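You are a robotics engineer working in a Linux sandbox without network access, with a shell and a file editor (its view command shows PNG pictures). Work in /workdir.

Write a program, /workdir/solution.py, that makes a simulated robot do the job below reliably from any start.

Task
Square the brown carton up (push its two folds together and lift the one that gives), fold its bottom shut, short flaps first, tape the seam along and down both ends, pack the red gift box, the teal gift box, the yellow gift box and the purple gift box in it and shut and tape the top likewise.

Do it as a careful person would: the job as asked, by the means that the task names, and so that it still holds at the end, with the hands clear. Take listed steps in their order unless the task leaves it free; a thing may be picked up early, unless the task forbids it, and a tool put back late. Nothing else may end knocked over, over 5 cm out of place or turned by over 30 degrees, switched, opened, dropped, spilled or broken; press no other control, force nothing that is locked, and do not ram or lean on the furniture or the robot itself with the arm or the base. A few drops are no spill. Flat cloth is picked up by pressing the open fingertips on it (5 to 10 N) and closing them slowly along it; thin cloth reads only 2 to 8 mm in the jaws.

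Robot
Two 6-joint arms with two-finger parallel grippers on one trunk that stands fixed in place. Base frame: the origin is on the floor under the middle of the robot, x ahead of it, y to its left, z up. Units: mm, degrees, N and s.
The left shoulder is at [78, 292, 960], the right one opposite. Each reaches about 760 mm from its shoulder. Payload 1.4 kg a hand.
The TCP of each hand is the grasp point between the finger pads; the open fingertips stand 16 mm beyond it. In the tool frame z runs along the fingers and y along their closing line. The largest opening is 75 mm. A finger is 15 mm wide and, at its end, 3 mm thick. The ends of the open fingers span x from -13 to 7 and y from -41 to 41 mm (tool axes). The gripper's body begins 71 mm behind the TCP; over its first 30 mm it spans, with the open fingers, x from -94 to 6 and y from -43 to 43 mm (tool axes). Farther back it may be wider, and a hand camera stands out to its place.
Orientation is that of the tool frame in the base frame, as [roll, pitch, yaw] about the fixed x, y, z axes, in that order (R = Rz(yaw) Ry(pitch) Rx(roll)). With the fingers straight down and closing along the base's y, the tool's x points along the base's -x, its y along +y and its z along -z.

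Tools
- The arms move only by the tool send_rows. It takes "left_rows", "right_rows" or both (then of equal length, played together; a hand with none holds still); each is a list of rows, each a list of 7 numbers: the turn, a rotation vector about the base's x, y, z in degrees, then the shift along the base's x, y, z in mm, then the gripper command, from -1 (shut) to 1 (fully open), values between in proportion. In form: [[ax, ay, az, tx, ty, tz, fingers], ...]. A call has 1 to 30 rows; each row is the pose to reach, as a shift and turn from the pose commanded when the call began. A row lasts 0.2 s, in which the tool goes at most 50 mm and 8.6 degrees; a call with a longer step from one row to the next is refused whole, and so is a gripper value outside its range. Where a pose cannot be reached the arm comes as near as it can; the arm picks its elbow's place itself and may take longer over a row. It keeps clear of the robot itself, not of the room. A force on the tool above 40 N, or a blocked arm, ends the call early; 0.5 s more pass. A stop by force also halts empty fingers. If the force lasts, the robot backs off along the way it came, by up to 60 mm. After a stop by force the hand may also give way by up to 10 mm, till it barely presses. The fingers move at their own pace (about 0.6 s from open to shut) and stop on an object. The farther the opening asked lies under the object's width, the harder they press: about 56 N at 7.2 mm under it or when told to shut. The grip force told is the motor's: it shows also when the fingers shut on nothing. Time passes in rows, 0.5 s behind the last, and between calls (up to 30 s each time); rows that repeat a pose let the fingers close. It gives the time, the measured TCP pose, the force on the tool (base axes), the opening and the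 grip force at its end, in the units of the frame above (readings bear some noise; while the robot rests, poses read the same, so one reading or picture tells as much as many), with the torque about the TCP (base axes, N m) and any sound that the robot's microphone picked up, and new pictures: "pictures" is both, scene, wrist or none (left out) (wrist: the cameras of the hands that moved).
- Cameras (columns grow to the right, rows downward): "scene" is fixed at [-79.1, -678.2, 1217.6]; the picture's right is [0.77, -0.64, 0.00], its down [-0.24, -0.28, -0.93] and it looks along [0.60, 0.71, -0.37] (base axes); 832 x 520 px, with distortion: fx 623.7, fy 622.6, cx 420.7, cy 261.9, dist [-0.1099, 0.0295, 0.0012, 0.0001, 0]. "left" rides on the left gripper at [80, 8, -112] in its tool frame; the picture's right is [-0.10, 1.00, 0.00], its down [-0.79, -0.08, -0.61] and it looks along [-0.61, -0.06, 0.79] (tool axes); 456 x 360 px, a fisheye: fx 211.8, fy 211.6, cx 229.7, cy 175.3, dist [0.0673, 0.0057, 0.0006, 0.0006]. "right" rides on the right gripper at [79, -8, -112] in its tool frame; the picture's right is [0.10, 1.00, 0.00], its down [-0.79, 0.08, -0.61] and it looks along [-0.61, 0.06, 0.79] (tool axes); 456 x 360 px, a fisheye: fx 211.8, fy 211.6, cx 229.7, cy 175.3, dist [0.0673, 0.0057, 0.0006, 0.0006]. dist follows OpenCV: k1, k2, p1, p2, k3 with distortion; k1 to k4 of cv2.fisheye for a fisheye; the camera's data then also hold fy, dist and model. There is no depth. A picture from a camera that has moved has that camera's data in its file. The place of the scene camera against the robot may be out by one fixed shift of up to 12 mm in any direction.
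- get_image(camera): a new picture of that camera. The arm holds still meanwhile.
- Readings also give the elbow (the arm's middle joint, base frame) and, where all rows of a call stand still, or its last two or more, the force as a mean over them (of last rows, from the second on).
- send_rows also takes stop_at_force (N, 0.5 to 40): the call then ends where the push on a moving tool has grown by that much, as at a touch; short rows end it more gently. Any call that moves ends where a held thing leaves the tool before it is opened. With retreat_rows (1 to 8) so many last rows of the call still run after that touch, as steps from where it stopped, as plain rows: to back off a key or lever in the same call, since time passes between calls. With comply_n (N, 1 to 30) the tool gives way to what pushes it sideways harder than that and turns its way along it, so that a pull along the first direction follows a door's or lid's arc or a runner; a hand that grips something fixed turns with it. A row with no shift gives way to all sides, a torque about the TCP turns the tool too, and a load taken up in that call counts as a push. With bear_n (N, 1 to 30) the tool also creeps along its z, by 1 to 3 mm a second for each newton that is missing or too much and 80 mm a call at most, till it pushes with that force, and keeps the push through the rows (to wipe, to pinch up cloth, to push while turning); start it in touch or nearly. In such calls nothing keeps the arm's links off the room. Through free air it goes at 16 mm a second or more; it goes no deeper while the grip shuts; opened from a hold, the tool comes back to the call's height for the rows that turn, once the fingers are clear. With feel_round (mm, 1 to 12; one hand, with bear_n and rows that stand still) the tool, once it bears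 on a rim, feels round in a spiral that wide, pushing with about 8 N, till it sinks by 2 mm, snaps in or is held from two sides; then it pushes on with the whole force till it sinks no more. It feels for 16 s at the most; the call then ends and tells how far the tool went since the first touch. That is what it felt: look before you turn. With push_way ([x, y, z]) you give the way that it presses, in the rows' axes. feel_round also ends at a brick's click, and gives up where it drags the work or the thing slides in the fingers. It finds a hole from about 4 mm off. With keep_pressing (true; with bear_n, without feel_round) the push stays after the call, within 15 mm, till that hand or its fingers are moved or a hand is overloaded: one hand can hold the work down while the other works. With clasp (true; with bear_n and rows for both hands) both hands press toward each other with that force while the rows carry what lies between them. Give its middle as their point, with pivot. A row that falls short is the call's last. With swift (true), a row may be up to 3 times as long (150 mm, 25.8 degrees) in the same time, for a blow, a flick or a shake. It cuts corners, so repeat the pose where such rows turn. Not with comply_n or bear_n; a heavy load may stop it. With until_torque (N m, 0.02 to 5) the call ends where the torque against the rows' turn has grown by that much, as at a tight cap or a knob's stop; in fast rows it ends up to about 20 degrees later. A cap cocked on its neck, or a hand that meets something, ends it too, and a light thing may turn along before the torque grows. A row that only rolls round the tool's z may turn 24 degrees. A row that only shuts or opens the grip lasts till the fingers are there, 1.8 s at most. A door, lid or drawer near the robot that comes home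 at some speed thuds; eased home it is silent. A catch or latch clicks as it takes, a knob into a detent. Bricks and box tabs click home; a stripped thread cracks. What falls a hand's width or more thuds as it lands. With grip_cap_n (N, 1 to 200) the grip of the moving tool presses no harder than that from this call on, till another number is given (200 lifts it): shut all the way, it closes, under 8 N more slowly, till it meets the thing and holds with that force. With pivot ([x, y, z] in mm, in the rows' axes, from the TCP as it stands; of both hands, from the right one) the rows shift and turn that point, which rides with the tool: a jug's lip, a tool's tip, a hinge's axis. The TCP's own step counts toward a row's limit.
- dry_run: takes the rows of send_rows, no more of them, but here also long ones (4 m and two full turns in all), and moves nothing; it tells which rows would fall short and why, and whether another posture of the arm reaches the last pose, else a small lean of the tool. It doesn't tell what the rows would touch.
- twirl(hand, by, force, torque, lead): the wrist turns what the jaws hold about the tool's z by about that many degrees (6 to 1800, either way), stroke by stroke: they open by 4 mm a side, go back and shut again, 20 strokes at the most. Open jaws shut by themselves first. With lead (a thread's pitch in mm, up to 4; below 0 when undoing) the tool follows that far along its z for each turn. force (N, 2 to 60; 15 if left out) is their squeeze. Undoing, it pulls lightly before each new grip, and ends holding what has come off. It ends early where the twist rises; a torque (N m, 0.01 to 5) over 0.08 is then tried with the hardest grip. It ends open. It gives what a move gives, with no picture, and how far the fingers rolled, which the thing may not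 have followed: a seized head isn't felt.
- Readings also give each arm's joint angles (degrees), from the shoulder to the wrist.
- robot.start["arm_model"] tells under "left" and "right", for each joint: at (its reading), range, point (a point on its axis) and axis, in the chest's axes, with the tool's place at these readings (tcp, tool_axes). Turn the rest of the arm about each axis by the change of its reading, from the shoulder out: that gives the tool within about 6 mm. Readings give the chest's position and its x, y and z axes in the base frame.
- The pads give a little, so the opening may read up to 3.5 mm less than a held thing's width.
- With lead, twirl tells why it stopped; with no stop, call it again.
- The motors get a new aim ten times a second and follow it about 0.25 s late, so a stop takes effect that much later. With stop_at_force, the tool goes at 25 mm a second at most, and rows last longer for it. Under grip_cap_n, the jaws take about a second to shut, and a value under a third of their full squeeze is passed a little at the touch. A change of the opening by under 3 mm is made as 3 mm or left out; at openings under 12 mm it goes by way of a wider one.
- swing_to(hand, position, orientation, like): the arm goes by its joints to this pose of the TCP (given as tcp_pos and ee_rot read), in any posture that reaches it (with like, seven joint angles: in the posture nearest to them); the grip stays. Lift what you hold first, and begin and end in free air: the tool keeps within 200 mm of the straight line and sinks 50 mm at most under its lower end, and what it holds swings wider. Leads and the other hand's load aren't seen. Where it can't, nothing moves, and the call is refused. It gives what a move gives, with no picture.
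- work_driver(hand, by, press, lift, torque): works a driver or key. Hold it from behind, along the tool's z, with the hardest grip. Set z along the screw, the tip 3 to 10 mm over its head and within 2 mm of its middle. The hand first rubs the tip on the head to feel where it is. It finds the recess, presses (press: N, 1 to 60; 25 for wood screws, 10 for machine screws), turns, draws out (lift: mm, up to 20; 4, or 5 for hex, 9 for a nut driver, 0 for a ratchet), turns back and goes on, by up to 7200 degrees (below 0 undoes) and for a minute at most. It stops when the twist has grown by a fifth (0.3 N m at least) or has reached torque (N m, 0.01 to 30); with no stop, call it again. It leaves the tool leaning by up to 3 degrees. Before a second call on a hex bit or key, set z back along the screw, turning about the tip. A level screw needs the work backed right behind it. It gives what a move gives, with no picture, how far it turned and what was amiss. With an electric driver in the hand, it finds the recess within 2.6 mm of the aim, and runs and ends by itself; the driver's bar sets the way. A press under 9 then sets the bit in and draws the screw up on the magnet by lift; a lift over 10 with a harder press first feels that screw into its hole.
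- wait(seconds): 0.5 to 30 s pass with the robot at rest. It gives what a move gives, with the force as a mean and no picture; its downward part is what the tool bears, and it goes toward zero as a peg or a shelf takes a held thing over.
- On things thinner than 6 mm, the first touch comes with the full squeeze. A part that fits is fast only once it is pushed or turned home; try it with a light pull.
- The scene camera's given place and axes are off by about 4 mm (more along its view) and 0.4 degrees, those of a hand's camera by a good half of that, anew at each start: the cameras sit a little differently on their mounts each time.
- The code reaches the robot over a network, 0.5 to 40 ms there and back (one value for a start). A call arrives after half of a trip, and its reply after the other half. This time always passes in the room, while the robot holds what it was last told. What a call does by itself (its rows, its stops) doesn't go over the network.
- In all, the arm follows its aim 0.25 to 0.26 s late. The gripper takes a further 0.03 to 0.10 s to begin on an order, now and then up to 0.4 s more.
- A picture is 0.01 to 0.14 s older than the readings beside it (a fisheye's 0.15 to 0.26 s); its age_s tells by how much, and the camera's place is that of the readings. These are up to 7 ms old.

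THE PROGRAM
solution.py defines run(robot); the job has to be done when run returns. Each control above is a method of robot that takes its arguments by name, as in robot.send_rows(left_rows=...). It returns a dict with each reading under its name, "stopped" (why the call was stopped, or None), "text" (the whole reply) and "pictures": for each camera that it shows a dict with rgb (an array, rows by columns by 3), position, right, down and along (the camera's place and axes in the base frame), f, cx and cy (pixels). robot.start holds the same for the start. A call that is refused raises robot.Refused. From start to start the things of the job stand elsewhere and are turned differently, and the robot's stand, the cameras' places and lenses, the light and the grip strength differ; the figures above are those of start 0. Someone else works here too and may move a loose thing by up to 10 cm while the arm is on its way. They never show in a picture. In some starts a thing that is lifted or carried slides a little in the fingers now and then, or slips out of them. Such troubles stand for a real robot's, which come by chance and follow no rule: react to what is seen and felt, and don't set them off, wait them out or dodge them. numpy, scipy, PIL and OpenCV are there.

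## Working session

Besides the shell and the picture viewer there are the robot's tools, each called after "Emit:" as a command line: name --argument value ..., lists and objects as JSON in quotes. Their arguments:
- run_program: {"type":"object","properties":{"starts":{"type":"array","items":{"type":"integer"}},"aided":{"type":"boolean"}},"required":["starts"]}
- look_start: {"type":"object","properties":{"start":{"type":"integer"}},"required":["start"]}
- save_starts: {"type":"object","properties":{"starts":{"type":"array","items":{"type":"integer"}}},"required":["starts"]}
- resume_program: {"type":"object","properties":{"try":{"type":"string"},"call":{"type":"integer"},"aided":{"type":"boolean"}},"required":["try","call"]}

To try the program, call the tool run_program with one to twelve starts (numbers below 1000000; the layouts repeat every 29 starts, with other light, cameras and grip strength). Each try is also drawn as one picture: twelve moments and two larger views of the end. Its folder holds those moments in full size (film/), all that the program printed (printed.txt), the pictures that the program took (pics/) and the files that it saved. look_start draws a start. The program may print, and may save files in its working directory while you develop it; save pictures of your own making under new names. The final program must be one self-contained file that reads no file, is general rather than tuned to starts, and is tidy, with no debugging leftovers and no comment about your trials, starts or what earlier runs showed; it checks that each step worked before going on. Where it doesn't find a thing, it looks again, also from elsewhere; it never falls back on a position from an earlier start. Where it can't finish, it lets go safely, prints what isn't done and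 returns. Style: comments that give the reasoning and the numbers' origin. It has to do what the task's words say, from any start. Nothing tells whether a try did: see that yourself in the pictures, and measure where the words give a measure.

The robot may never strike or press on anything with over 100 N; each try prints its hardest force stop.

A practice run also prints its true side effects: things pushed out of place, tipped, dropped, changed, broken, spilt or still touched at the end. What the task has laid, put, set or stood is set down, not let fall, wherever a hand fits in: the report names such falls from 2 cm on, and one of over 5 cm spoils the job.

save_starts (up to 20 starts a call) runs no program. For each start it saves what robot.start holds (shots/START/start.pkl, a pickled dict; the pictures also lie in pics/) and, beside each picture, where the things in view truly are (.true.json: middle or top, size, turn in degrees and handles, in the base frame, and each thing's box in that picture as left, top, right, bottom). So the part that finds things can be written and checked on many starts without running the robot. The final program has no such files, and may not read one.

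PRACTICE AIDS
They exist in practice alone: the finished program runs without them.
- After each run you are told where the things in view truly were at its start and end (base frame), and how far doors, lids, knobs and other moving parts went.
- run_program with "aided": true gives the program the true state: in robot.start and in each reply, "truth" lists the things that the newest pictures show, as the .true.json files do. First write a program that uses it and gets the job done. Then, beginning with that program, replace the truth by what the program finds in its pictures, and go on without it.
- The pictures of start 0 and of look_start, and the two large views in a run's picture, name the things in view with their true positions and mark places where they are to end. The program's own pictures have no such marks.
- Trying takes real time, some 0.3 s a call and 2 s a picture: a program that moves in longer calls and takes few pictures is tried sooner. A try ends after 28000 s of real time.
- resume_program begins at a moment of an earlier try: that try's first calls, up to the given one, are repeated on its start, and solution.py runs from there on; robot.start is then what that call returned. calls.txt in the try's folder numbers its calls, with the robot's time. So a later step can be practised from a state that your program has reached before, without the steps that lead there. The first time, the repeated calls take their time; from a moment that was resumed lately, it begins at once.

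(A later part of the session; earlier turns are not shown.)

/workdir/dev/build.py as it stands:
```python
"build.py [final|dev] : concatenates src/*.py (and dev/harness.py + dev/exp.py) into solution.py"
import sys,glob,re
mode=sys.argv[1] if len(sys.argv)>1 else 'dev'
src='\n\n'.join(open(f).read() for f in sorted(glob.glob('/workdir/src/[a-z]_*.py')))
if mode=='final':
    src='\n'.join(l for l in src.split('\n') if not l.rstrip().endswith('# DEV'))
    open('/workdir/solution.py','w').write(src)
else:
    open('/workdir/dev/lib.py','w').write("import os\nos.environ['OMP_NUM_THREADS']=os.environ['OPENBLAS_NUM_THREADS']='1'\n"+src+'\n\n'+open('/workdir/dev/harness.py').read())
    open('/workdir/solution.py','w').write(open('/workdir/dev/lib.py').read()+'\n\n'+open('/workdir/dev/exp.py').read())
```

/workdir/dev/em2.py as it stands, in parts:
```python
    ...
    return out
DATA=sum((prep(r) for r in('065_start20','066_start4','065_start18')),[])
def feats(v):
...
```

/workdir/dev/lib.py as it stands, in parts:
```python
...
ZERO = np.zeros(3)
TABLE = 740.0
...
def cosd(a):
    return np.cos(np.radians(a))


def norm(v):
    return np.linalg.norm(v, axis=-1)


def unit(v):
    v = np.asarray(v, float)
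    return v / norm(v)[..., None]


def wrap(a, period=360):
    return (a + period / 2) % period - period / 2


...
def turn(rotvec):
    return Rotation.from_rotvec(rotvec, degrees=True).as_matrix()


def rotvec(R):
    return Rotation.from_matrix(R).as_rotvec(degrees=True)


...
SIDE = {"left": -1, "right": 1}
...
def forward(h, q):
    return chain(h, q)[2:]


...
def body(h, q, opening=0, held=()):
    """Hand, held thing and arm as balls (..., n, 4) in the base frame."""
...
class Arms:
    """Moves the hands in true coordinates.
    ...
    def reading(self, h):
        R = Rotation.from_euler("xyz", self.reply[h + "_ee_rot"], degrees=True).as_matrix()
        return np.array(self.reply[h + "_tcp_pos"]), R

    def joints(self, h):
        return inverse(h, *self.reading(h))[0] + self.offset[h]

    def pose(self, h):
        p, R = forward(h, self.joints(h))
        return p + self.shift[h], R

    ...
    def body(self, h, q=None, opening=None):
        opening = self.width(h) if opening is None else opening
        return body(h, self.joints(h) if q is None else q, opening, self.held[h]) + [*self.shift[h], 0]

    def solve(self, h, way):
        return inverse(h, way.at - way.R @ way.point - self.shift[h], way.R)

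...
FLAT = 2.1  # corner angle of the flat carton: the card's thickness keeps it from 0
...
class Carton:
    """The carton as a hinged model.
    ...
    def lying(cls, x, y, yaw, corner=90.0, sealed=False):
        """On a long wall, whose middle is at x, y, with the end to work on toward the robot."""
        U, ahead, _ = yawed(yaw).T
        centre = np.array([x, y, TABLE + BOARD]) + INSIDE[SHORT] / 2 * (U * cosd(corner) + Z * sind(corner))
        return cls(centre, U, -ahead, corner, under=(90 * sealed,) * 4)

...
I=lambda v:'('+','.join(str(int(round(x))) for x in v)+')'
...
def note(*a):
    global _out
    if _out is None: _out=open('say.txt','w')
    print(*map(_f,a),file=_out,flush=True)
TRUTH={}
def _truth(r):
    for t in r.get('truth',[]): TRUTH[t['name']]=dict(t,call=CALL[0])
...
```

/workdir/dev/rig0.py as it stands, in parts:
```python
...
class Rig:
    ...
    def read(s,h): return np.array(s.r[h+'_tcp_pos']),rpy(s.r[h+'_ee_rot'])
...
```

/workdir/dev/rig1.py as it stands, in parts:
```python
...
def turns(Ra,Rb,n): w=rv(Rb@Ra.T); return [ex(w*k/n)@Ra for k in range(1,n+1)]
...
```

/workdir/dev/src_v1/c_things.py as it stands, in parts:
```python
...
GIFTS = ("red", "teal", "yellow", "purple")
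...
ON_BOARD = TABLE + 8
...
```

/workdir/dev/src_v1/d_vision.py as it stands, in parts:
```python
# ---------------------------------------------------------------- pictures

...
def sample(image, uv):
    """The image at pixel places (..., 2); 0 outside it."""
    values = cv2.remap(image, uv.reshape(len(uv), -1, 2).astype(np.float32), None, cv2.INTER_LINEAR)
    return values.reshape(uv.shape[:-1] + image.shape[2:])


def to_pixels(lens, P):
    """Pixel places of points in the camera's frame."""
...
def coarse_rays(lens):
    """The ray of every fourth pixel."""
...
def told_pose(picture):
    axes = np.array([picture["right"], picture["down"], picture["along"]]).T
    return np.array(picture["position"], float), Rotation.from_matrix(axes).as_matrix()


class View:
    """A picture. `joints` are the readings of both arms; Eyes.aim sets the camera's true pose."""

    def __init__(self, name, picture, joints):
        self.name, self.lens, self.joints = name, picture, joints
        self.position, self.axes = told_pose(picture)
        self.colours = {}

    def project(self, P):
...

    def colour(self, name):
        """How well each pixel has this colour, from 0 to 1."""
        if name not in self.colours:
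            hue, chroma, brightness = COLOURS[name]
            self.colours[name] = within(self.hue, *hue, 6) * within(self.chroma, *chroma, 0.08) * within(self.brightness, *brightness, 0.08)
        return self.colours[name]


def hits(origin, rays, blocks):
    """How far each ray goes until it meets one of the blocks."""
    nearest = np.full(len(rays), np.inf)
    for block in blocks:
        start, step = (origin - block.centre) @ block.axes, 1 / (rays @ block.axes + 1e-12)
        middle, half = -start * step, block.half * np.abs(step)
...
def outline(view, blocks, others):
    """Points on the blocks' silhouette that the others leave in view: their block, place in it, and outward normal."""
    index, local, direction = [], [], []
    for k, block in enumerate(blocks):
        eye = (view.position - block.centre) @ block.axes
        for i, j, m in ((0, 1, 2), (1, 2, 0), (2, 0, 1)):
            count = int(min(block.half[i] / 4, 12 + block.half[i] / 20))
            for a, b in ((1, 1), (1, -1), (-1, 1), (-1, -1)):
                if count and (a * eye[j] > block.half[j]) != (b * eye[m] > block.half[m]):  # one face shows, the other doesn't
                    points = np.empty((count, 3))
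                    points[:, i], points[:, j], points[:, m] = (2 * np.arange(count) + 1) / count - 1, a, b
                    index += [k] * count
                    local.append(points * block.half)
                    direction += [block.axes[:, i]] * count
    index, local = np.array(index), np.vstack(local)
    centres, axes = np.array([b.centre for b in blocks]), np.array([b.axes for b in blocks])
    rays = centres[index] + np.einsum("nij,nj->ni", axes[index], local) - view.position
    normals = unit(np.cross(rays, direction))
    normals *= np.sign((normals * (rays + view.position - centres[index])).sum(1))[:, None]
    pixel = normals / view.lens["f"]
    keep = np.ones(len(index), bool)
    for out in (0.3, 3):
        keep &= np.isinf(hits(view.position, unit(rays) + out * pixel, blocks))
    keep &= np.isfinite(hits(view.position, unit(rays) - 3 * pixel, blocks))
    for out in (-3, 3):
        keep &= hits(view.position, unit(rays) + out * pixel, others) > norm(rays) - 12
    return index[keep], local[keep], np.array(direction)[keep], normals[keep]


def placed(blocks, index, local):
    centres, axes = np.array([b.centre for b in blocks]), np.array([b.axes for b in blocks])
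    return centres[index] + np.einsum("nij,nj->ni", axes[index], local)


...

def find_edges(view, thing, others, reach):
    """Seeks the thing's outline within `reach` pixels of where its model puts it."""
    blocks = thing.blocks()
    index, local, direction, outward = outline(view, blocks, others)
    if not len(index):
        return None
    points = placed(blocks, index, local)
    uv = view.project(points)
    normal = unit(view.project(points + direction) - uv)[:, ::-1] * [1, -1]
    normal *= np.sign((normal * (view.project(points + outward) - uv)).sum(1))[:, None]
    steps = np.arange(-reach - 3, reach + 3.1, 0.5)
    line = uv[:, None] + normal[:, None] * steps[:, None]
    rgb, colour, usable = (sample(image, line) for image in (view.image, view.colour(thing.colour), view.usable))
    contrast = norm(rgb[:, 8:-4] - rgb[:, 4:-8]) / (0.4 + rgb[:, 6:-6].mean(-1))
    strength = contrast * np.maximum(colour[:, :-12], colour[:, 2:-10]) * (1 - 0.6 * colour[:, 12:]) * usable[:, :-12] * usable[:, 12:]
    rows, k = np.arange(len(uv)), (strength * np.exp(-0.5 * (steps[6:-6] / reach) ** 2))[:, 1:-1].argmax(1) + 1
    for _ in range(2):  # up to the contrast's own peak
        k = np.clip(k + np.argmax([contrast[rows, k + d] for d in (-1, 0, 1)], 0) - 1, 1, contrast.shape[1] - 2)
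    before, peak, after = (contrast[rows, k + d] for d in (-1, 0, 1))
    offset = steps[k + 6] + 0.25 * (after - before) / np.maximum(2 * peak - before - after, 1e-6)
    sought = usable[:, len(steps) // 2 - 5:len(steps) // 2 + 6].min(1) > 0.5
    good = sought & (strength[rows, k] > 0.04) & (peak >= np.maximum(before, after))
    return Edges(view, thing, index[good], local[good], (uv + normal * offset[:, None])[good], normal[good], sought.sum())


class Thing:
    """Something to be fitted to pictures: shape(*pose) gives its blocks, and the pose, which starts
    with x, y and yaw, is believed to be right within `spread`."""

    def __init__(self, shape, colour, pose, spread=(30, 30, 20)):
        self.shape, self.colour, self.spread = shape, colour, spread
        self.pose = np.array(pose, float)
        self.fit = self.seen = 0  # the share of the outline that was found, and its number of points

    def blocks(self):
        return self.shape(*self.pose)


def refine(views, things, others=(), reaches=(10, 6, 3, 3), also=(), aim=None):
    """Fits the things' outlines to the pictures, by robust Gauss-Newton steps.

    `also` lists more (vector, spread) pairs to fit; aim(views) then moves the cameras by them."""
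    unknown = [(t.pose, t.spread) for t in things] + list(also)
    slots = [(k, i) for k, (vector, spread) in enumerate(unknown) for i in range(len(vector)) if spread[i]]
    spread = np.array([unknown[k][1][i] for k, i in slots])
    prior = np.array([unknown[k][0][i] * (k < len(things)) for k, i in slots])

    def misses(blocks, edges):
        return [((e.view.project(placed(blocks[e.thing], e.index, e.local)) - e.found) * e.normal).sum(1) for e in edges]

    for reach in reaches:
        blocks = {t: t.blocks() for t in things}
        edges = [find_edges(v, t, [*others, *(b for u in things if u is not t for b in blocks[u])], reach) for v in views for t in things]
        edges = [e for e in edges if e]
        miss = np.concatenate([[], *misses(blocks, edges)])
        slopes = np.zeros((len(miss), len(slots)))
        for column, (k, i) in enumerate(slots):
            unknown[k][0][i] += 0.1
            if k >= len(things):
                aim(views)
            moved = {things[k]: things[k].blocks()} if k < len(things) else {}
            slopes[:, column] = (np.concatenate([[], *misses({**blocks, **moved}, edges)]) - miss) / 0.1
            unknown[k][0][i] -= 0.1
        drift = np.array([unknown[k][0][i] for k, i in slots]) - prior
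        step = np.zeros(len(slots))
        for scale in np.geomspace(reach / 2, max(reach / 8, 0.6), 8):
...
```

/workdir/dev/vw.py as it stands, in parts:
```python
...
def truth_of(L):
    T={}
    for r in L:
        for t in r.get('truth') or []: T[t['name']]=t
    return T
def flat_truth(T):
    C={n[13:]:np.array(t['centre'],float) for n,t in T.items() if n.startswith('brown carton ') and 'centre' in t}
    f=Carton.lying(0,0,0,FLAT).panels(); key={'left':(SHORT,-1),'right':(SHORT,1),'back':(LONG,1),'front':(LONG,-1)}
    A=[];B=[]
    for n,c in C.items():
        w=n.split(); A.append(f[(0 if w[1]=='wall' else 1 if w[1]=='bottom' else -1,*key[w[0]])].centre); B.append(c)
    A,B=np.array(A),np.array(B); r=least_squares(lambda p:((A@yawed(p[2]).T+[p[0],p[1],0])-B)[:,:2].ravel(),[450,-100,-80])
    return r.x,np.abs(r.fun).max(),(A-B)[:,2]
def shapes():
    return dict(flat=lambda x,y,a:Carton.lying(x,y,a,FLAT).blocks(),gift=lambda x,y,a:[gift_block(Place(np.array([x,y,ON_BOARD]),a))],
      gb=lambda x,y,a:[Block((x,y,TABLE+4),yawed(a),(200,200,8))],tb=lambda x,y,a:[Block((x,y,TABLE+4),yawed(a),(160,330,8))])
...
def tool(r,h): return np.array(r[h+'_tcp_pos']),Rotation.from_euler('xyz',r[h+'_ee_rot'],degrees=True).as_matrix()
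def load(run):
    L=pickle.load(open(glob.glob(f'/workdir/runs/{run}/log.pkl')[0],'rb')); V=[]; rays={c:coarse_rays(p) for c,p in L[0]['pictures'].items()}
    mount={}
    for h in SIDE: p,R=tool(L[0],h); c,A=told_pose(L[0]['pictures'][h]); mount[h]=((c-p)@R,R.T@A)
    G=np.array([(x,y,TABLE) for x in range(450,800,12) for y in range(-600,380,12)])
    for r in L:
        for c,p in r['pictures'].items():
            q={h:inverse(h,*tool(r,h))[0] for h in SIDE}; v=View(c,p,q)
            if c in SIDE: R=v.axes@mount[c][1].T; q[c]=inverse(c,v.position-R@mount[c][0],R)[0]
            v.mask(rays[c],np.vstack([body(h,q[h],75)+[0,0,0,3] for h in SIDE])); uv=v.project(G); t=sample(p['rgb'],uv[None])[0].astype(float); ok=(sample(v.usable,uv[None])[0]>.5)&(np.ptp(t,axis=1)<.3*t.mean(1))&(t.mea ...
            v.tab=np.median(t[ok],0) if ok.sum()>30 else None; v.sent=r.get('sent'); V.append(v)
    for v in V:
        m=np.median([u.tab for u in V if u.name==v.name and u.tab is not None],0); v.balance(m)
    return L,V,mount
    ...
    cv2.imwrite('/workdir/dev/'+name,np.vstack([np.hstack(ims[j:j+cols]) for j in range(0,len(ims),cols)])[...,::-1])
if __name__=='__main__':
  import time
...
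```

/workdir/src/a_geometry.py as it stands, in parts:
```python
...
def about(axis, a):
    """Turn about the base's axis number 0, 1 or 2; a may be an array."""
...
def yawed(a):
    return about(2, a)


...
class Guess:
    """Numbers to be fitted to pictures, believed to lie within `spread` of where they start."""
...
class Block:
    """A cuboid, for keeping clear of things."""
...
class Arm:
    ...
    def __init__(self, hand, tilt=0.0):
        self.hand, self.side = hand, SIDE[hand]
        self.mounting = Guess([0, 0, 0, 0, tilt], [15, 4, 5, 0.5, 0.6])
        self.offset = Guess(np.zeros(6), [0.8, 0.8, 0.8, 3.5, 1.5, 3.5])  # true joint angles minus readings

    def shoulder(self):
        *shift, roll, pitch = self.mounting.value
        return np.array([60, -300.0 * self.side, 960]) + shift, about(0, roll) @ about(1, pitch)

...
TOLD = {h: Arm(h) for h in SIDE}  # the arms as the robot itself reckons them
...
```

```bash
cd /workdir && python3 - <<'E'
s=open('src/d_vision.py').read()
a=s.index("class View:"); b=s.index("    def colour(self, name):")
s=s[:a]+'''TABLE_SPOTS = np.array([(x, y, TABLE) for x in range(450, 800, 12) for y in range(-600, 380, 12)])


class Camera:
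    """A camera that is fixed, or rides on an arm. `error` is its turn and shift on its mount."""

    def __init__(self, picture, arm=None, tool=(ZERO, np.eye(3))):
        position, axes = told_pose(picture)
        self.position, self.axes = (position - tool[0]) @ tool[1], tool[1].T @ axes
        self.arm, self.rays, self.table = arm, coarse_rays(picture), None
        self.error = Guess(np.zeros(6), np.repeat([0.25, 2] if arm else [0.4, 6], 3))

    def guesses(self):
        return [self.error] + ([self.arm.mounting, self.arm.offset] if self.arm else [])


class View:
    """A picture, and where its camera truly was.

    `joints` are the arm's angles without their offsets, and `balls` the robot's body. `stray` is
    the turn and shift of the hand that the arm's model leaves unexplained."""

    def __init__(self, camera, picture, joints, balls):
        self.camera, self.lens, self.joints, self.colours = camera, picture, joints, {}
        self.stray = Guess(np.zeros(6), np.repeat([0.2, 1.5] if camera.arm else [0, 0], 3))
        self.aim()
        self.mask(balls)
        self.balance()

    def aim(self):
        camera, stray, error = self.camera, self.stray.value, self.camera.error.value
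        p, R = camera.arm.forward(self.joints + camera.arm.offset.value) if camera.arm else (ZERO, np.eye(3))
        self.tcp, R = p + stray[3:], turn(stray[:3]) @ R
        self.position, self.axes = self.tcp + R @ (camera.position + error[3:]), R @ camera.axes @ turn(error[:3])

    def slopes(self, guess):
        """The camera's turn (radians) and shift per unit of each of the guess's numbers."""
        position, axes, rows = self.position, self.axes, []
        for step in 0.1 * np.eye(len(guess.value)):
            guess.value += step
            self.aim()
            guess.value -= step
            rows.append(np.r_[np.radians(rotvec(self.axes @ axes.T)), self.position - position] / 0.1)
        self.aim()
        return np.array(rows)

    def project(self, P):
        return to_pixels(self.lens, (P - self.position) @ self.axes)

    def mask(self, balls):
        """Marks as usable what the robot doesn't hide."""
        rays, offsets = self.camera.rays, (balls[:, :3] - self.position) @ self.axes
        apart = norm(offsets) > balls[:, 3] + 12  # all but the camera's own
        offsets, radii = offsets[apart], balls[apart, 3]
        hidden = (rays @ unit(offsets).T > np.sqrt(1 - (radii / norm(offsets)) ** 2)).any(-1) | (rays[..., 2] < cosd(60))
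        free = cv2.erode((~hidden).astype(np.float32), np.ones((3, 3)))
        self.usable = cv2.resize(free, self.lens["rgb"].shape[1::-1])

    def balance(self):
        """Takes out the colour cast, which a camera's first picture of the table shows."""
        image = cv2.GaussianBlur(self.lens["rgb"].astype(np.float32), (0, 0), 0.7)
        if self.camera.table is None:
            uv = self.project(TABLE_SPOTS)
            seen = sample(image, uv)
            pale = (sample(self.usable, uv) > 0.5) & (np.ptp(seen, axis=1) < 0.3 * seen.mean(1)) & (seen.mean(1) > 60)
            self.camera.table = np.median(seen[pale] if pale.sum() > 30 else image.reshape(-1, 3), 0)
        self.image = image / self.camera.table
        red, green, blue = np.log(np.moveaxis(self.image, -1, 0) + 0.05)
        self.hue = wrap(np.degrees(np.arctan2(blue - green, red - green)) - 60) + 60
        self.chroma, self.brightness = np.hypot(red - green, blue - green), self.image.mean(-1)

'''+s[b:]
s=s.replace('''        return self.colours[name]

''','''        return self.colours[name]

    def contrast(self, name, inside, outside):
        """By how much the points inside have this colour more than those outside, summed over the last axis."""
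        a, b = self.project(inside), self.project(outside)
        return ((sample(self.colour(name), a) - sample(self.colour(name), b)) * sample(self.usable, a) * sample(self.usable, b)).sum(-1)

''')
s=s[:s.index("class Thing:")]+'''class Thing:
    """Something to be fitted to pictures: shape(*pose) gives its blocks; a pose starts with x, y and yaw."""

    def __init__(self, shape, colour, pose, spread=(15, 15, 10)):
        self.shape, self.colour, self.pose = shape, colour, Guess(pose, spread)
        self.fit = self.seen = 0  # the share of the outline that was found, and its number of points

    def blocks(self):
        return self.shape(*self.pose.value)

    def found(self):
        return self.fit > 0.6 and self.seen > 12


def rim(view, blocks, count=60):
    """At most so many points of the silhouette, and their outward normals."""
    index, local, _, normals = outline(view, blocks, ())
    some = np.unique(np.linspace(0, len(index), count, endpoint=False).astype(int))[:len(index)]
    return placed(blocks, index[some], local[some]), normals[some]


def search(views, thing, span, turns, step):
    """Puts the thing where its colour ends best along its outline, within `span` (x, y) of where it is."""
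    x, y, yaw, *rest = thing.pose.value
    shifts = np.array([(a, b, 0) for a in np.arange(-span[0], span[0] + 1, step) for b in np.arange(-span[1], span[1] + 1, step)], np.float32)
    scores = np.zeros((len(turns), len(shifts)))
    for score, by in zip(scores, turns):
        blocks = thing.shape(x, y, yaw + by, *rest)
        for view in views:
            points, normals = rim(view, blocks, 40)
            if len(points):
                score += view.contrast(thing.colour, *(shifts[:, None] + np.float32(points + side * step * normals) for side in (-0.8, 0.8)))
    i, j = np.unravel_index(scores.argmax(), scores.shape)
    thing.pose.value[:3] = thing.pose.mean[:3] = x + shifts[j, 0], y + shifts[j, 1], yaw + turns[i]
    note('search', thing.colour, thing.pose.value[:3], scores.max() / len(views))  # DEV


def align(view, things):
    """Finds, by random tries, the stray that makes a picture from an uncalibrated hand match the things."""
    rng, best = np.random.default_rng(0), np.zeros(6)
    rims = [(t.colour, *rim(view, t.blocks(), 100)) for t in things]
    for depth, share in ((14, 1), (8, 0.4), (4, 0.2)):
        tries = best + rng.normal(0, share * np.repeat([3.5, 5], 3), (2500, 6))
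        moved = lambda P: (P - view.tcp - tries[:, None, 3:]) @ turn(tries[:, :3]) + view.tcp
        score = sum(view.contrast(colour, moved(P - depth * n), moved(P + depth * n)) for colour, P, n in rims)
        best = tries[np.argmax(score - (tries ** 2 @ np.repeat([0.04, 0.01], 3)))]
    view.stray.value += best
    view.aim()


def refine(views, things, free, others=(), reaches=(10, 6, 3, 3)):
    """Fits the things' outlines to the pictures by changing the guesses in `free`, in robust Gauss-Newton steps."""
    ends = np.cumsum([0] + [len(g.value) for g in free])
    columns = {g: slice(a, b) for g, a, b in zip(free, ends, ends[1:])}
    spread = np.concatenate([[], *(g.spread for g in free)])

    def misses(e, P):
        return ((e.view.project(P) - e.found) * e.normal).sum(1)

    for reach in reaches:
        blocks = {t: t.blocks() for t in things}
        moved = {t: [t.shape(*(t.pose.value + step)) for step in 0.1 * np.eye(len(t.pose.value))] for t in things if t.pose in columns}
        edges, miss, slopes = [], [np.zeros(0)], [np.zeros((0, ends[-1]))]
        for view in views:
            twists = {g: view.slopes(g) for g in (view.stray, *view.camera.guesses()) if g in columns}
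            for t in things:
                e = find_edges(view, t, blocks[t], [*others, *(b for u in things if u is not t for b in blocks[u])], reach)
                if e is None:
                    continue
                P = placed(blocks[t], e.index, e.local)
                gradient = np.array([misses(e, P + a / 2) - misses(e, P - a / 2) for a in np.eye(3)]).T
                rows = np.zeros((len(P), ends[-1]))
                if t in moved:
                    rows[:, columns[t.pose]] = np.array([((placed(b, e.index, e.local) - P) * gradient).sum(1) for b in moved[t]]).T / 0.1
                for g, twist in twists.items():
                    rows[:, columns[g]] = -np.c_[np.cross(P - view.position, gradient), gradient] @ twist.T
                edges, miss, slopes = edges + [e], miss + [misses(e, P)], slopes + [rows * spread]
        miss, slopes, step = np.concatenate(miss), np.vstack(slopes), np.zeros(ends[-1])
        drift = np.concatenate([[], *(g.value - g.mean for g in free)]) / np.maximum(spread, 1e-9)
        for scale in np.geomspace(reach / 2, max(reach / 8, 0.6), 8):
            # Neighbouring points err together, so each counts as if it were a pixel and a half off.
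            weighted = slopes.T / (1 + ((miss + slopes @ step) / scale) ** 2) / 1.5 ** 2
            step = -np.linalg.solve(weighted @ slopes + np.eye(len(step)), weighted @ miss + drift)
        for g in free:
            g.value += (step * spread)[columns[g]]
        for view in views:
            view.aim()
    for t in things:
        mine, blocks = [e for e in edges if e.thing is t], t.blocks()
        t.seen = sum((np.abs(misses(e, placed(blocks, e.index, e.local))) < 1.5).sum() for e in mine)
        t.fit = t.seen / max(sum(e.sought for e in mine), 1)
    LAST[:] = views, things, edges, np.median(np.abs(miss + slopes @ step)) if len(miss) else 9  # DEV
'''
s=s.replace('''def find_edges(view, thing, others, reach):
    """Seeks the thing's outline within `reach` pixels of where its model puts it."""
    blocks = thing.blocks()
''','''def find_edges(view, thing, blocks, others, reach):
    """Seeks the thing's outline within `reach` pixels of where its blocks are."""
''')
open('src/d_vision.py','w').write(s)
s=open('dev/harness.py').read()
s=s.replace("TRUTH={}\n","TRUTH={}; LAST=[]\n",1)
s+='''
def draw(name='/workdir/dev/z.png',cols=4,k=1,V=None,things=None):
    V,things,edges=V or LAST[0],things or LAST[1],LAST[2]; ims=[]
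    for v in V:
        im=cv2.resize(np.clip(v.image*165*(.6+.4*v.usable[...,None]),0,255).astype(np.uint8),None,fx=k,fy=k,interpolation=cv2.INTER_CUBIC)
        for t in things:
            b=t.blocks(); i,l,_,_=outline(v,b,[x for u in things if u is not t for x in u.blocks()])
            if len(i):
                for u in v.project(placed(b,i,l)): cv2.circle(im,tuple(((u+.5)*k-.5).round().astype(int)),1,(255,0,255),-1)
        for e in edges:
            if e.view is v:
                for u in e.found: cv2.circle(im,tuple(((u+.5)*k-.5).round().astype(int)),1,(0,255,0),-1)
        ims.append(cv2.resize(im,(int(456*k),int(360*k)),interpolation=cv2.INTER_AREA))
    while len(ims)%cols: ims.append(ims[0]*0)
    cv2.imwrite(name,np.vstack([np.hstack(ims[j:j+cols]) for j in range(0,len(ims),cols)])[...,::-1])
def top_view(V,z=TABLE,s=2.,what=None):
    x,y=np.meshgrid(np.arange(950,200,-s),np.arange(480,-800,-s),indexing='ij'); P=np.stack([x,y,0*x+z],-1); A=[]
    for v in V:
        uv=v.project(P); im=sample(v.image if what is None else v.colour(what),uv).reshape(x.shape+(-1,)); im[sample(v.usable,uv)<.5]=np.nan; A.append(im)
    return np.nan_to_num(np.nanmedian(A,0))
'''
open('dev/harness.py','w').write(s)
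E
cat > dev/t8.py <<'E'
from lib import *
import lib,time,warnings; warnings.simplefilter('ignore'); lib._out=sys.stdout
from vw import truth_of,flat_truth
def views_of(run,pick=None):
    L=pickle.load(open(f'/workdir/runs/{run}/log.pkl','rb'))
    class R: start=L[0]
    arms=Arms(R); cams={'scene':Camera(L[0]['pictures']['scene'])}; V=[]
    for h in SIDE: cams[h]=Camera(L[0]['pictures'][h],arms[h],TOLD[h].forward(arms.reading(h)))
    for k,r in enumerate(L):
        if pick and k and k not in pick: continue
        arms.reply=r
        for h in SIDE: arms.sent[h]=r['sent'] if r.get('hand')==h else arms.reading(h)
        for c,p in r['pictures'].items():
            V.append(View(cams[c],p,arms.joints(c) if c in SIDE else None,np.vstack([arms.body(h)+[0,0,0,3] for h in SIDE])))
    V.sort(key=lambda v:v.camera.arm is not None)
    return L,V,cams,arms
PICK=[1+k for k in(10,16,2,8,3,11,13,5)]+[19+k for k in(0,12,10,13,6,2,9,7)]
if __name__=='__main__':
  ims=[]
  for run in ('065_start20','066_start4','065_start18'):
    t0=time.time(); L,V,cams,arms=views_of(run,PICK); T=truth_of(L); print('load',time.time()-t0)
    flat=Thing(lambda x,y,a:Carton.lying(x,y,a,FLAT).blocks(),'brown',(480,-110,-60))
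    search(V[:1],flat,(140,160),np.arange(-88,90,4),10); refine(V[:1],[flat],[flat.pose]); print(flat.pose.value,flat.fit,flat_truth(T)[0],time.time()-t0)
    for v in V[1:]: align(v,[flat])
    print('align',time.time()-t0)
    cal=[g for c in cams.values() for g in c.guesses()]+[v.stray for v in V]
    refine(V,[flat],cal+[flat.pose],reaches=(8,6,4)); print(flat.pose.value,flat.fit,LAST[3],time.time()-t0)
    for h in SIDE: print(arms[h].offset.value,arms[h].mounting.value,cams[h].error.value)
    print([I(v.stray.value*[10,10,10,1,1,1]) for v in V])
    ims.append(np.clip(top_view(V)*165,0,255)); ims.append(np.repeat(top_view(V,what='grey')*255,3,-1))
  cv2.imwrite('z.png',np.vstack([np.hstack(ims[i:i+2]) for i in(0,2,4)])[...,::-1])
E
python3 dev/build.py && cd dev && python3 t8.py
```

```text
load 0.4769406318664551
search brown [ 410. -150.  -84.] 39.0
[ 407.4 -150.4  -83.5] 0.7698412698412699 [ 402.5 -151.6  -83.7] 0.9615383148193359
align 3.1872568130493164
[ 410.6 -156.1  -83.6] 0.9222915484968803 0.23660617647739213 3.7732439041137695
[-0.6  0.7 -0.7 -2.5 -1.4 -1.2] [-7.9  0.1  0.8  0.1 -1.1] [-0.1 -0.  -0.   0.2  0.2 -2.3]
[ 0.8  0.1 -0.4  2.6  1.5 -4.5] [16.9 -3.3 -3.2 -0.  -0.8] [-0.1  0.1  0.   1.5  0.8 -2.2]
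['(0,0,0,0,0,0)', '(0,0,0,-1,0,0)', '(1,0,-1,0,0,0)', '(0,0,1,-1,0,0)', '(0,1,1,0,0,0)', '(0,0,-1,0,1,0)', '(0,1,-1,-1,-1,0)', '(-1,0,1,1,0,0)', '(1,1,-1,-1,1,0)', '(-1,-1,0,1,-1,0)', '(0,-1,0,1,1,0)', '(0,0,0,1,-1,0)', '(0,0,0,1,0,1)', '(0,0,0,0,1,0)', '(0,0,0,0,0,0)', '(0,0,0,1,-1,0)', '(0,1,1,-1,0,0)', '(1,0,0,0,0,-1)', '(0,0,0,0,1,1)']
load 0.3243398666381836
search brown [ 530. -140.  -92.] 38.1
[ 527.5 -140.8  -91.5] 0.768 [ 532.9 -132.9  -92.4] 0.7809631824493408
align 2.955083131790161
[ 533.6 -136.   -92.2] 0.9095289079229122 0.24426948667022852 3.540790557861328
[-0.3  0.8 -0.  -1.8 -0.4  0.8] [-7.3  1.4 -2.5 -0.1 -1.4] [-0.1 -0.1 -0.1  2.5  0.9 -1.2]
[ 0.   0.3 -0.3 -3.4 -0.8 -4.8] [-13.8  -5.2  -0.8  -0.   -1. ] [-0.   0.2  0.1  0.1  1.8  0.4]
['(0,0,0,0,0,0)', '(1,1,-1,-1,0,0)', '(1,0,0,0,0,0)', '(0,-1,-1,-1,-1,0)', '(1,0,1,0,-1,0)', '(-1,0,1,0,0,1)', '(-1,0,-1,-1,1,0)', '(0,0,0,0,1,0)', '(0,1,0,-1,1,0)', '(-1,-1,0,1,-2,-1)', '(0,0,0,0,1,0)', '(0,1,0,-1,0,0)', '(-1,-1,1,1,0,0)', '(0,0,0,1,0,0)', '(0,0,0,0,0,0)', '(0,0,0,1,0,0)', '(0,0,0,0,-1,0)', '(0,1,0,0,0,-1)', '(-1,0,0,0,0,1)']
load 0.3347933292388916
search brown [530. -60. -84.] 39.8
[531.2 -57.5 -83.3] 0.888 [512.2 -89.9 -83.5] 0.8124370574951172
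align 2.994251012802124
[526.9 -83.5 -83.7] 0.8724867724867725 0.2754059712341932 3.627148151397705
[-1.2  0.  -1.1 -4.9 -1.2 -1.8] [-13.9   3.    1.1   0.7  -0.7] [ 0.  -0.2 -0.1  1.7 -1.2 -1.7]
[0.  0.7 0.4 0.9 0.3 4.1] [20.5  2.5 -3.7  0.3 -1.7] [-0.1  0.2  0.2 -0.5 -0.2  0.9]
['(0,0,0,0,0,0)', '(0,1,0,0,0,-1)', '(0,0,1,0,0,0)', '(0,-1,0,0,0,1)', '(1,0,1,1,0,0)', '(0,0,-1,0,0,0)', '(1,1,1,0,1,-1)', '(0,-1,1,1,1,0)', '(0,0,0,0,0,0)', '(0,2,0,-1,-1,-2)', '(0,1,-1,-1,0,1)', '(0,0,0,0,0,0)', '(0,0,-1,0,0,0)', '(0,-1,0,0,0,0)', '(0,0,0,0,0,0)', '(0,-1,0,0,0,0)', '(1,0,0,0,0,0)', '(0,0,0,1,0,0)', '(0,0,0,0,0,1)'][ WARN:0@15.581] global loadsave.cpp:1063 imwrite_ Unsupported depth image for selected encoder is fallbacked to CV_8U.
```

View /workdir/dev/z.png

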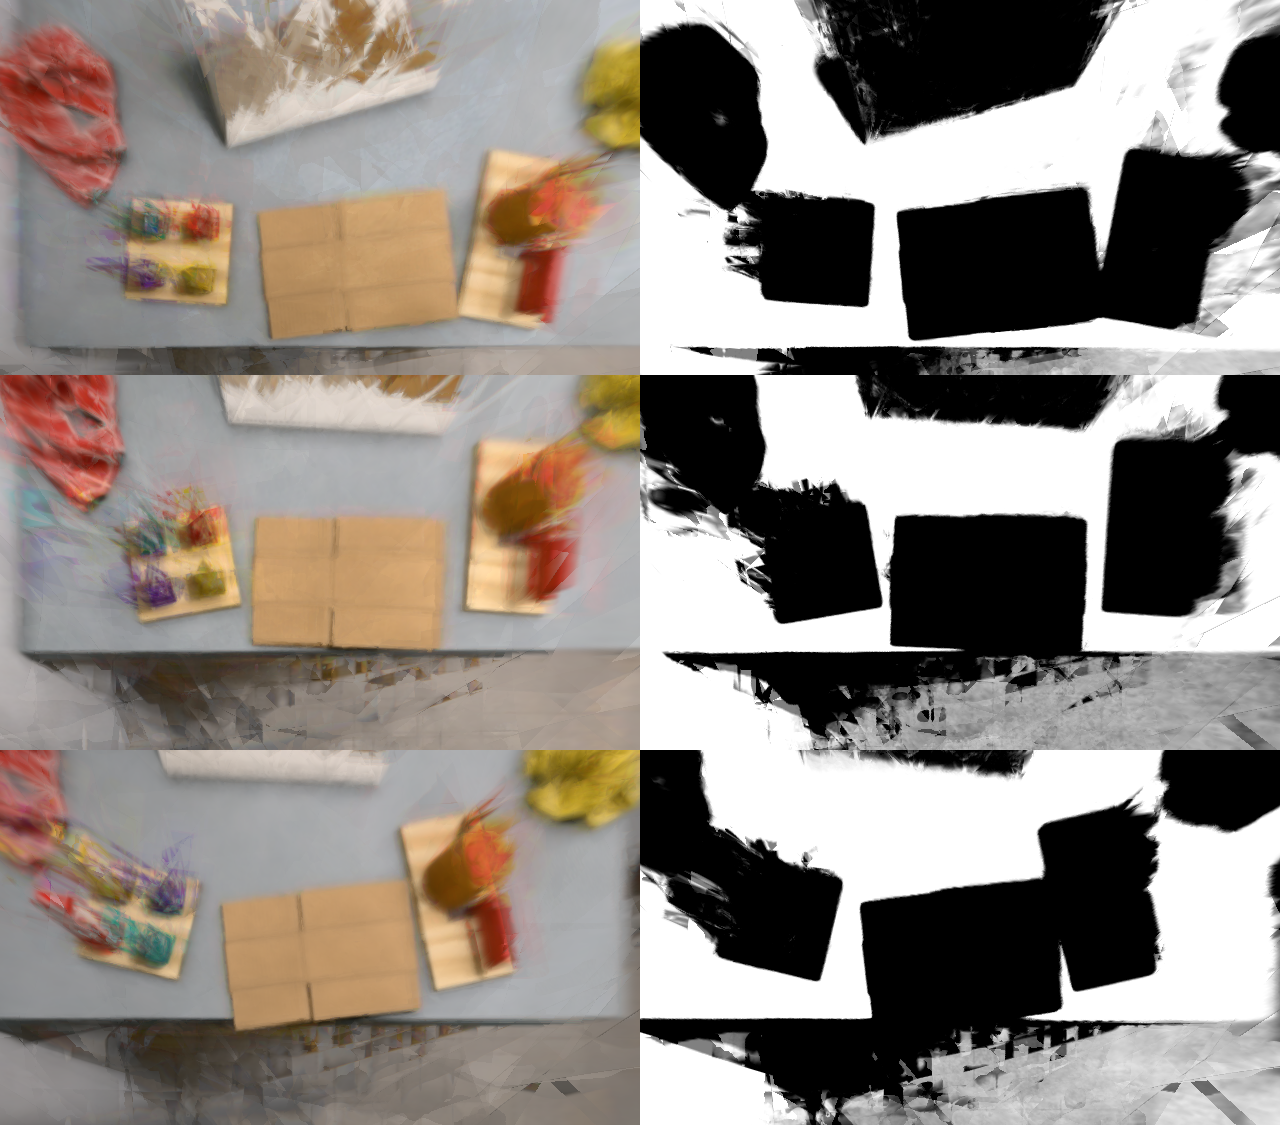

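```bash
cd /workdir && python3 - <<'E'
s=open('src/a_geometry.py').read()
s=s.replace("[15, 4, 5, 0.5, 0.6])","[4, 4, 5, 0.5, 0.6])").replace('''        *shift, roll, pitch = self.mounting.value
        return np.array([60, -300.0 * self.side, 960]) + shift,''','''        """Its place and axes. A shift makes up for the wrist's offset: the TCP is never read far wrong."""
        *shift, roll, pitch = self.mounting.value
        return np.array([60 + 4.4 * self.offset.value[3], -300.0 * self.side, 960]) + shift,''')
open('src/a_geometry.py','w').write(s)
E
python3 dev/build.py; cd dev; cat > t9.py <<'E'
from t8 import *
def card(x,y,a,w=400,h=250,lean=20,z=0):
    A=yawed(a)@about(1,lean); return [Block(np.array([x,y,TABLE+z])+A[:,2]*h/2,A,(3,w,h))]
def red(x,y,a,r=37.5,top=58,x0=-190,x1=-64,y0=-35,y1=-14,z0=11,z1=47):
    A=yawed(a); o=np.array([x,y,ON_BOARD])
    return [Block(o+Z*(top-1),A@yawed(b),(2*r*.9945,2*r*.9945*np.tan(np.radians(15)),2)) for b in range(0,180,30)]+[Block(o+A@[(x0+x1)/2,(y0+y1)/2,(z0+z1)/2],A,(x1-x0,y1-y0,z1-z0))]
for run,c0 in (('065_start20',(720,-170,16)),('066_start4',(840,-190,-2)),('065_start18',(885,-60,-2))):
    L,V,cams,arms=views_of(run); T=truth_of(L)
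    flat=Thing(lambda x,y,a:Carton.lying(x,y,a,FLAT).blocks(),'brown',(480,-110,-60))
    search(V[:1],flat,(140,160),np.arange(-88,90,4),10); refine(V[:1],[flat],[flat.pose])
    for v in V[1:]: align(v,[flat])
    cal=[g for c in cams.values() for g in c.guesses()]+[v.stray for v in V]
    refine(V,[flat],cal+[flat.pose],reaches=(8,6,4)); print(flat.pose.value,flat_truth(T)[0])
    c=Thing(card,'white',(*c0,420,250,20,0),(30,30,10,50,50,10,10)); refine(V,[c],[c.pose],reaches=(20,14,10,6,4,3)); print(c.pose.value,c.fit,c.seen)
    g=T['red tape gun']; p=np.array(g['centre'])+yawed(g['yaw'])@[36.5,7.5,0]
    gun=Thing(red,'red',(*p[:2],g['yaw'],37.5,58,-190,-64,-35,-14,11,47),(15,15,.3,5,5,10,10,5,5,5,5)); refine(V,[gun],[gun.pose],reaches=(10,6,4,3)); print(p,gun.pose.value,gun.fit,gun.seen)
refine(V,[gun,c],[],reaches=(3,)); draw(V=[V[k] for k in (0,9,22,30,31,37)],cols=3)
E
python3 t9.py
```

```text
search brown [ 410. -150.  -84.] 39.0
[ 405.8 -155.3  -83.6] [ 402.5 -151.6  -83.7]
[ 703.1 -175.1   15.8  420.   287.5   29.6    4.6] 0.6993363961204696 1370
[ 497.2 -528.   777. ] [ 502.7 -531.   -10.1   37.5   54.3 -189.6  -63.6  -31.7  -10.7    8.7   44.7] 0.4571678321678322 523
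search brown [ 530. -140.  -92.] 38.1
[ 530.8 -136.5  -92.4] [ 532.9 -132.9  -92.4]
[ 832.8 -190.5   -3.4  420.   295.    30.3    4.7] 0.689161554192229 1348
[ 671.9 -521.1  777. ] [ 670.8 -524.1   -3.9   37.5   54.7 -186.5  -60.5  -37.4  -16.4    4.8   40.8] 0.6035788024776325 877
search brown [530. -60. -84.] 39.8
[515.4 -83.9 -83.7] [512.2 -89.9 -83.5]
[869.9 -66.9  -2.2 420.  295.2  31.9   5.3] 0.5544554455445545 1008
[ 663.9 -415.5  777. ] [ 667.4 -408.6   13.    37.5   53.2 -187.2  -61.2  -36.7  -15.7    3.3   39.3] 0.564373897707231 960
```

View /workdir/dev/z.png

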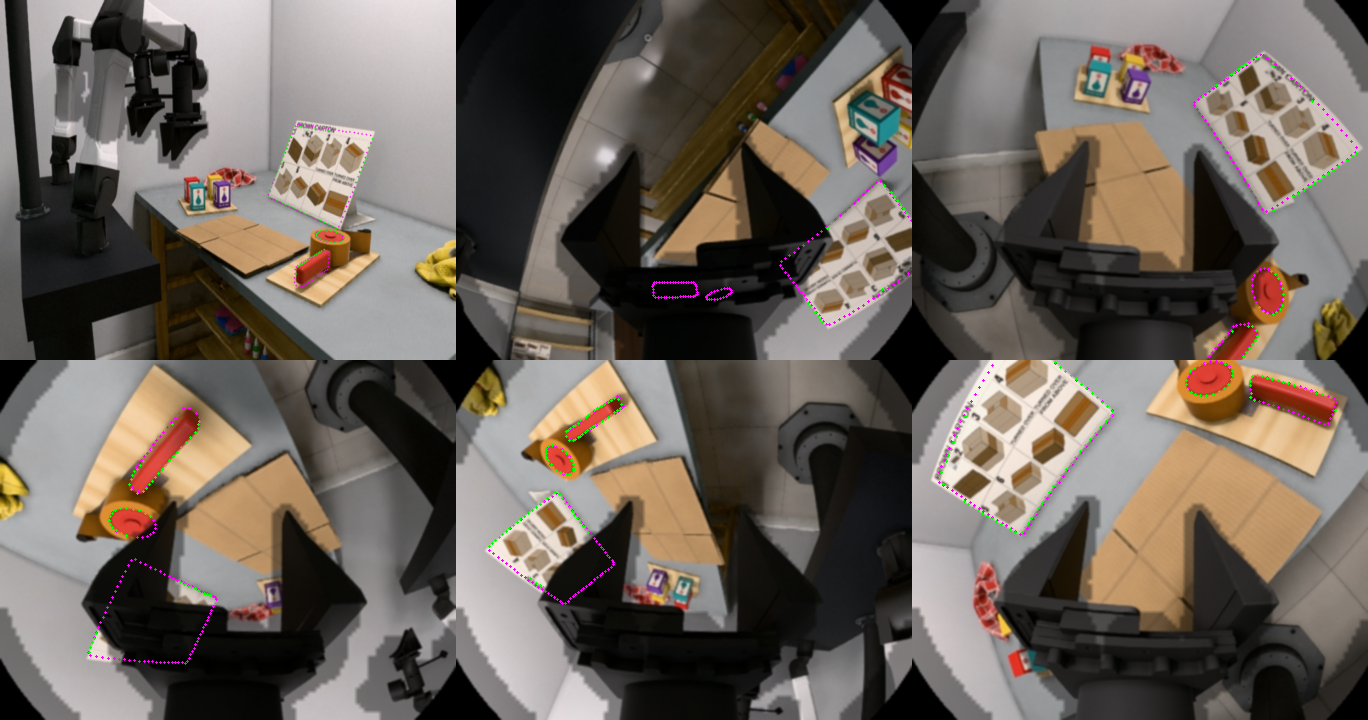

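```bash
cd /workdir && python3 - <<'E'
s=open('src/d_vision.py').read()
s=s.replace("local.append(points * block.half)","local.append(points)")
s=s.replace('''    centres, axes = np.array([b.centre for b in blocks]), np.array([b.axes for b in blocks])
    rays = centres[index] + np.einsum("nij,nj->ni", axes[index], local) - view.position
    normals = unit(np.cross(rays, direction))
    normals *= np.sign((normals * (rays + view.position - centres[index])).sum(1))[:, None]
''','''    rays = placed(blocks, index, local) - view.position
    normals = unit(np.cross(rays, direction))
    normals *= np.sign((normals * (placed(blocks, index, local) - placed(blocks, index, 0 * local))).sum(1))[:, None]
''')
s=s.replace("np.array([b.axes for b in blocks])","np.array([b.axes * b.half for b in blocks])")
open('src/d_vision.py','w').write(s)
E
python3 dev/build.py; cd dev; cat > t9.py <<'E'
from t8 import *
from vw import shapes
def red(x,y,a,r=37.5,top=58,x0=-190,x1=-64,y0=-35,y1=-14,z0=11,z1=47):
    A=yawed(a); o=np.array([x,y,ON_BOARD])
    return [Block(o+Z*(top-.5),A@yawed(b),(2*r*.98,2*r*.98*np.tan(np.radians(15)),1)) for b in range(0,180,30)]+[Block(o+A@[(x0+x1)/2,(y0+y1)/2,(z0+z1)/2],A,(x1-x0,y1-y0,z1-z0))]
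for run in ('065_start20','066_start4','065_start18'):
    L,V,cams,arms=views_of(run); T=truth_of(L); S=shapes(); P=lambda n:(*T[n]['centre'][:2],T[n]['yaw'])
    flat=Thing(lambda x,y,a:Carton.lying(x,y,a,FLAT).blocks(),'brown',flat_truth(T)[0])
    things=[flat,Thing(S['gb'],'brown',P('gift board')),Thing(S['tb'],'brown',P('tape board'))]+[Thing(S['gift'],g,P(g+' gift box')) for g in GIFTS]
    V=V[1:]
    for v in V: align(v,[flat]+things[3:])
    cal=[g for c in cams.values() for g in c.guesses()]+[v.stray for v in V]
    refine(V,things,cal,reaches=(8,6,4,3)); print(LAST[3],[round(t.fit,2) for t in things])
    g=T['red tape gun']; p=np.array(g['centre'])+yawed(g['yaw'])@[36.5,7.5,0]
    gun=Thing(red,'red',(*p[:2],g['yaw'],37.5,54,-190,-64,-35,-14,11,47),(15,15,.1,5,5,10,10,5,5,5,5)); refine(V,[gun],[gun.pose],reaches=(10,6,4,3,3)); print((gun.pose.value[:2]-p[:2])@yawed(g['yaw'])[:2,:2],gun.pose.value[2:],gun.fit,gun.seen)
draw(V=[V[k] for k in (29,36)],cols=2,k=1.6)
E
python3 t9.py
```

```text
0.34044583729340644 [np.float64(0.91), np.float64(0.83), np.float64(0.56), np.float64(0.62), np.float64(0.6), np.float64(0.7), np.float64(0.8)]
[0.6 1.1] [ -10.    38.5   53.6 -188.1  -61.8  -34.9  -16.1    4.6   41.3] 0.49537037037037035 535
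0.361108455421123 [np.float64(0.92), np.float64(0.69), np.float64(0.57), np.float64(0.69), np.float64(0.66), np.float64(0.77), np.float64(0.76)]
[-0.8  1.5] [  -4.    38.5   53.9 -187.4  -61.1  -34.1  -16.7    5.8   42.5] 0.6077865897620764 843
0.38360525749881946 [np.float64(0.89), np.float64(0.71), np.float64(0.61), np.float64(0.79), np.float64(0.68), np.float64(0.63), np.float64(0.65)]
[-0.4  2. ] [  13.    38.6   54.  -187.5  -60.6  -35.9  -16.3    4.6   41.6] 0.5785932721712538 946
```

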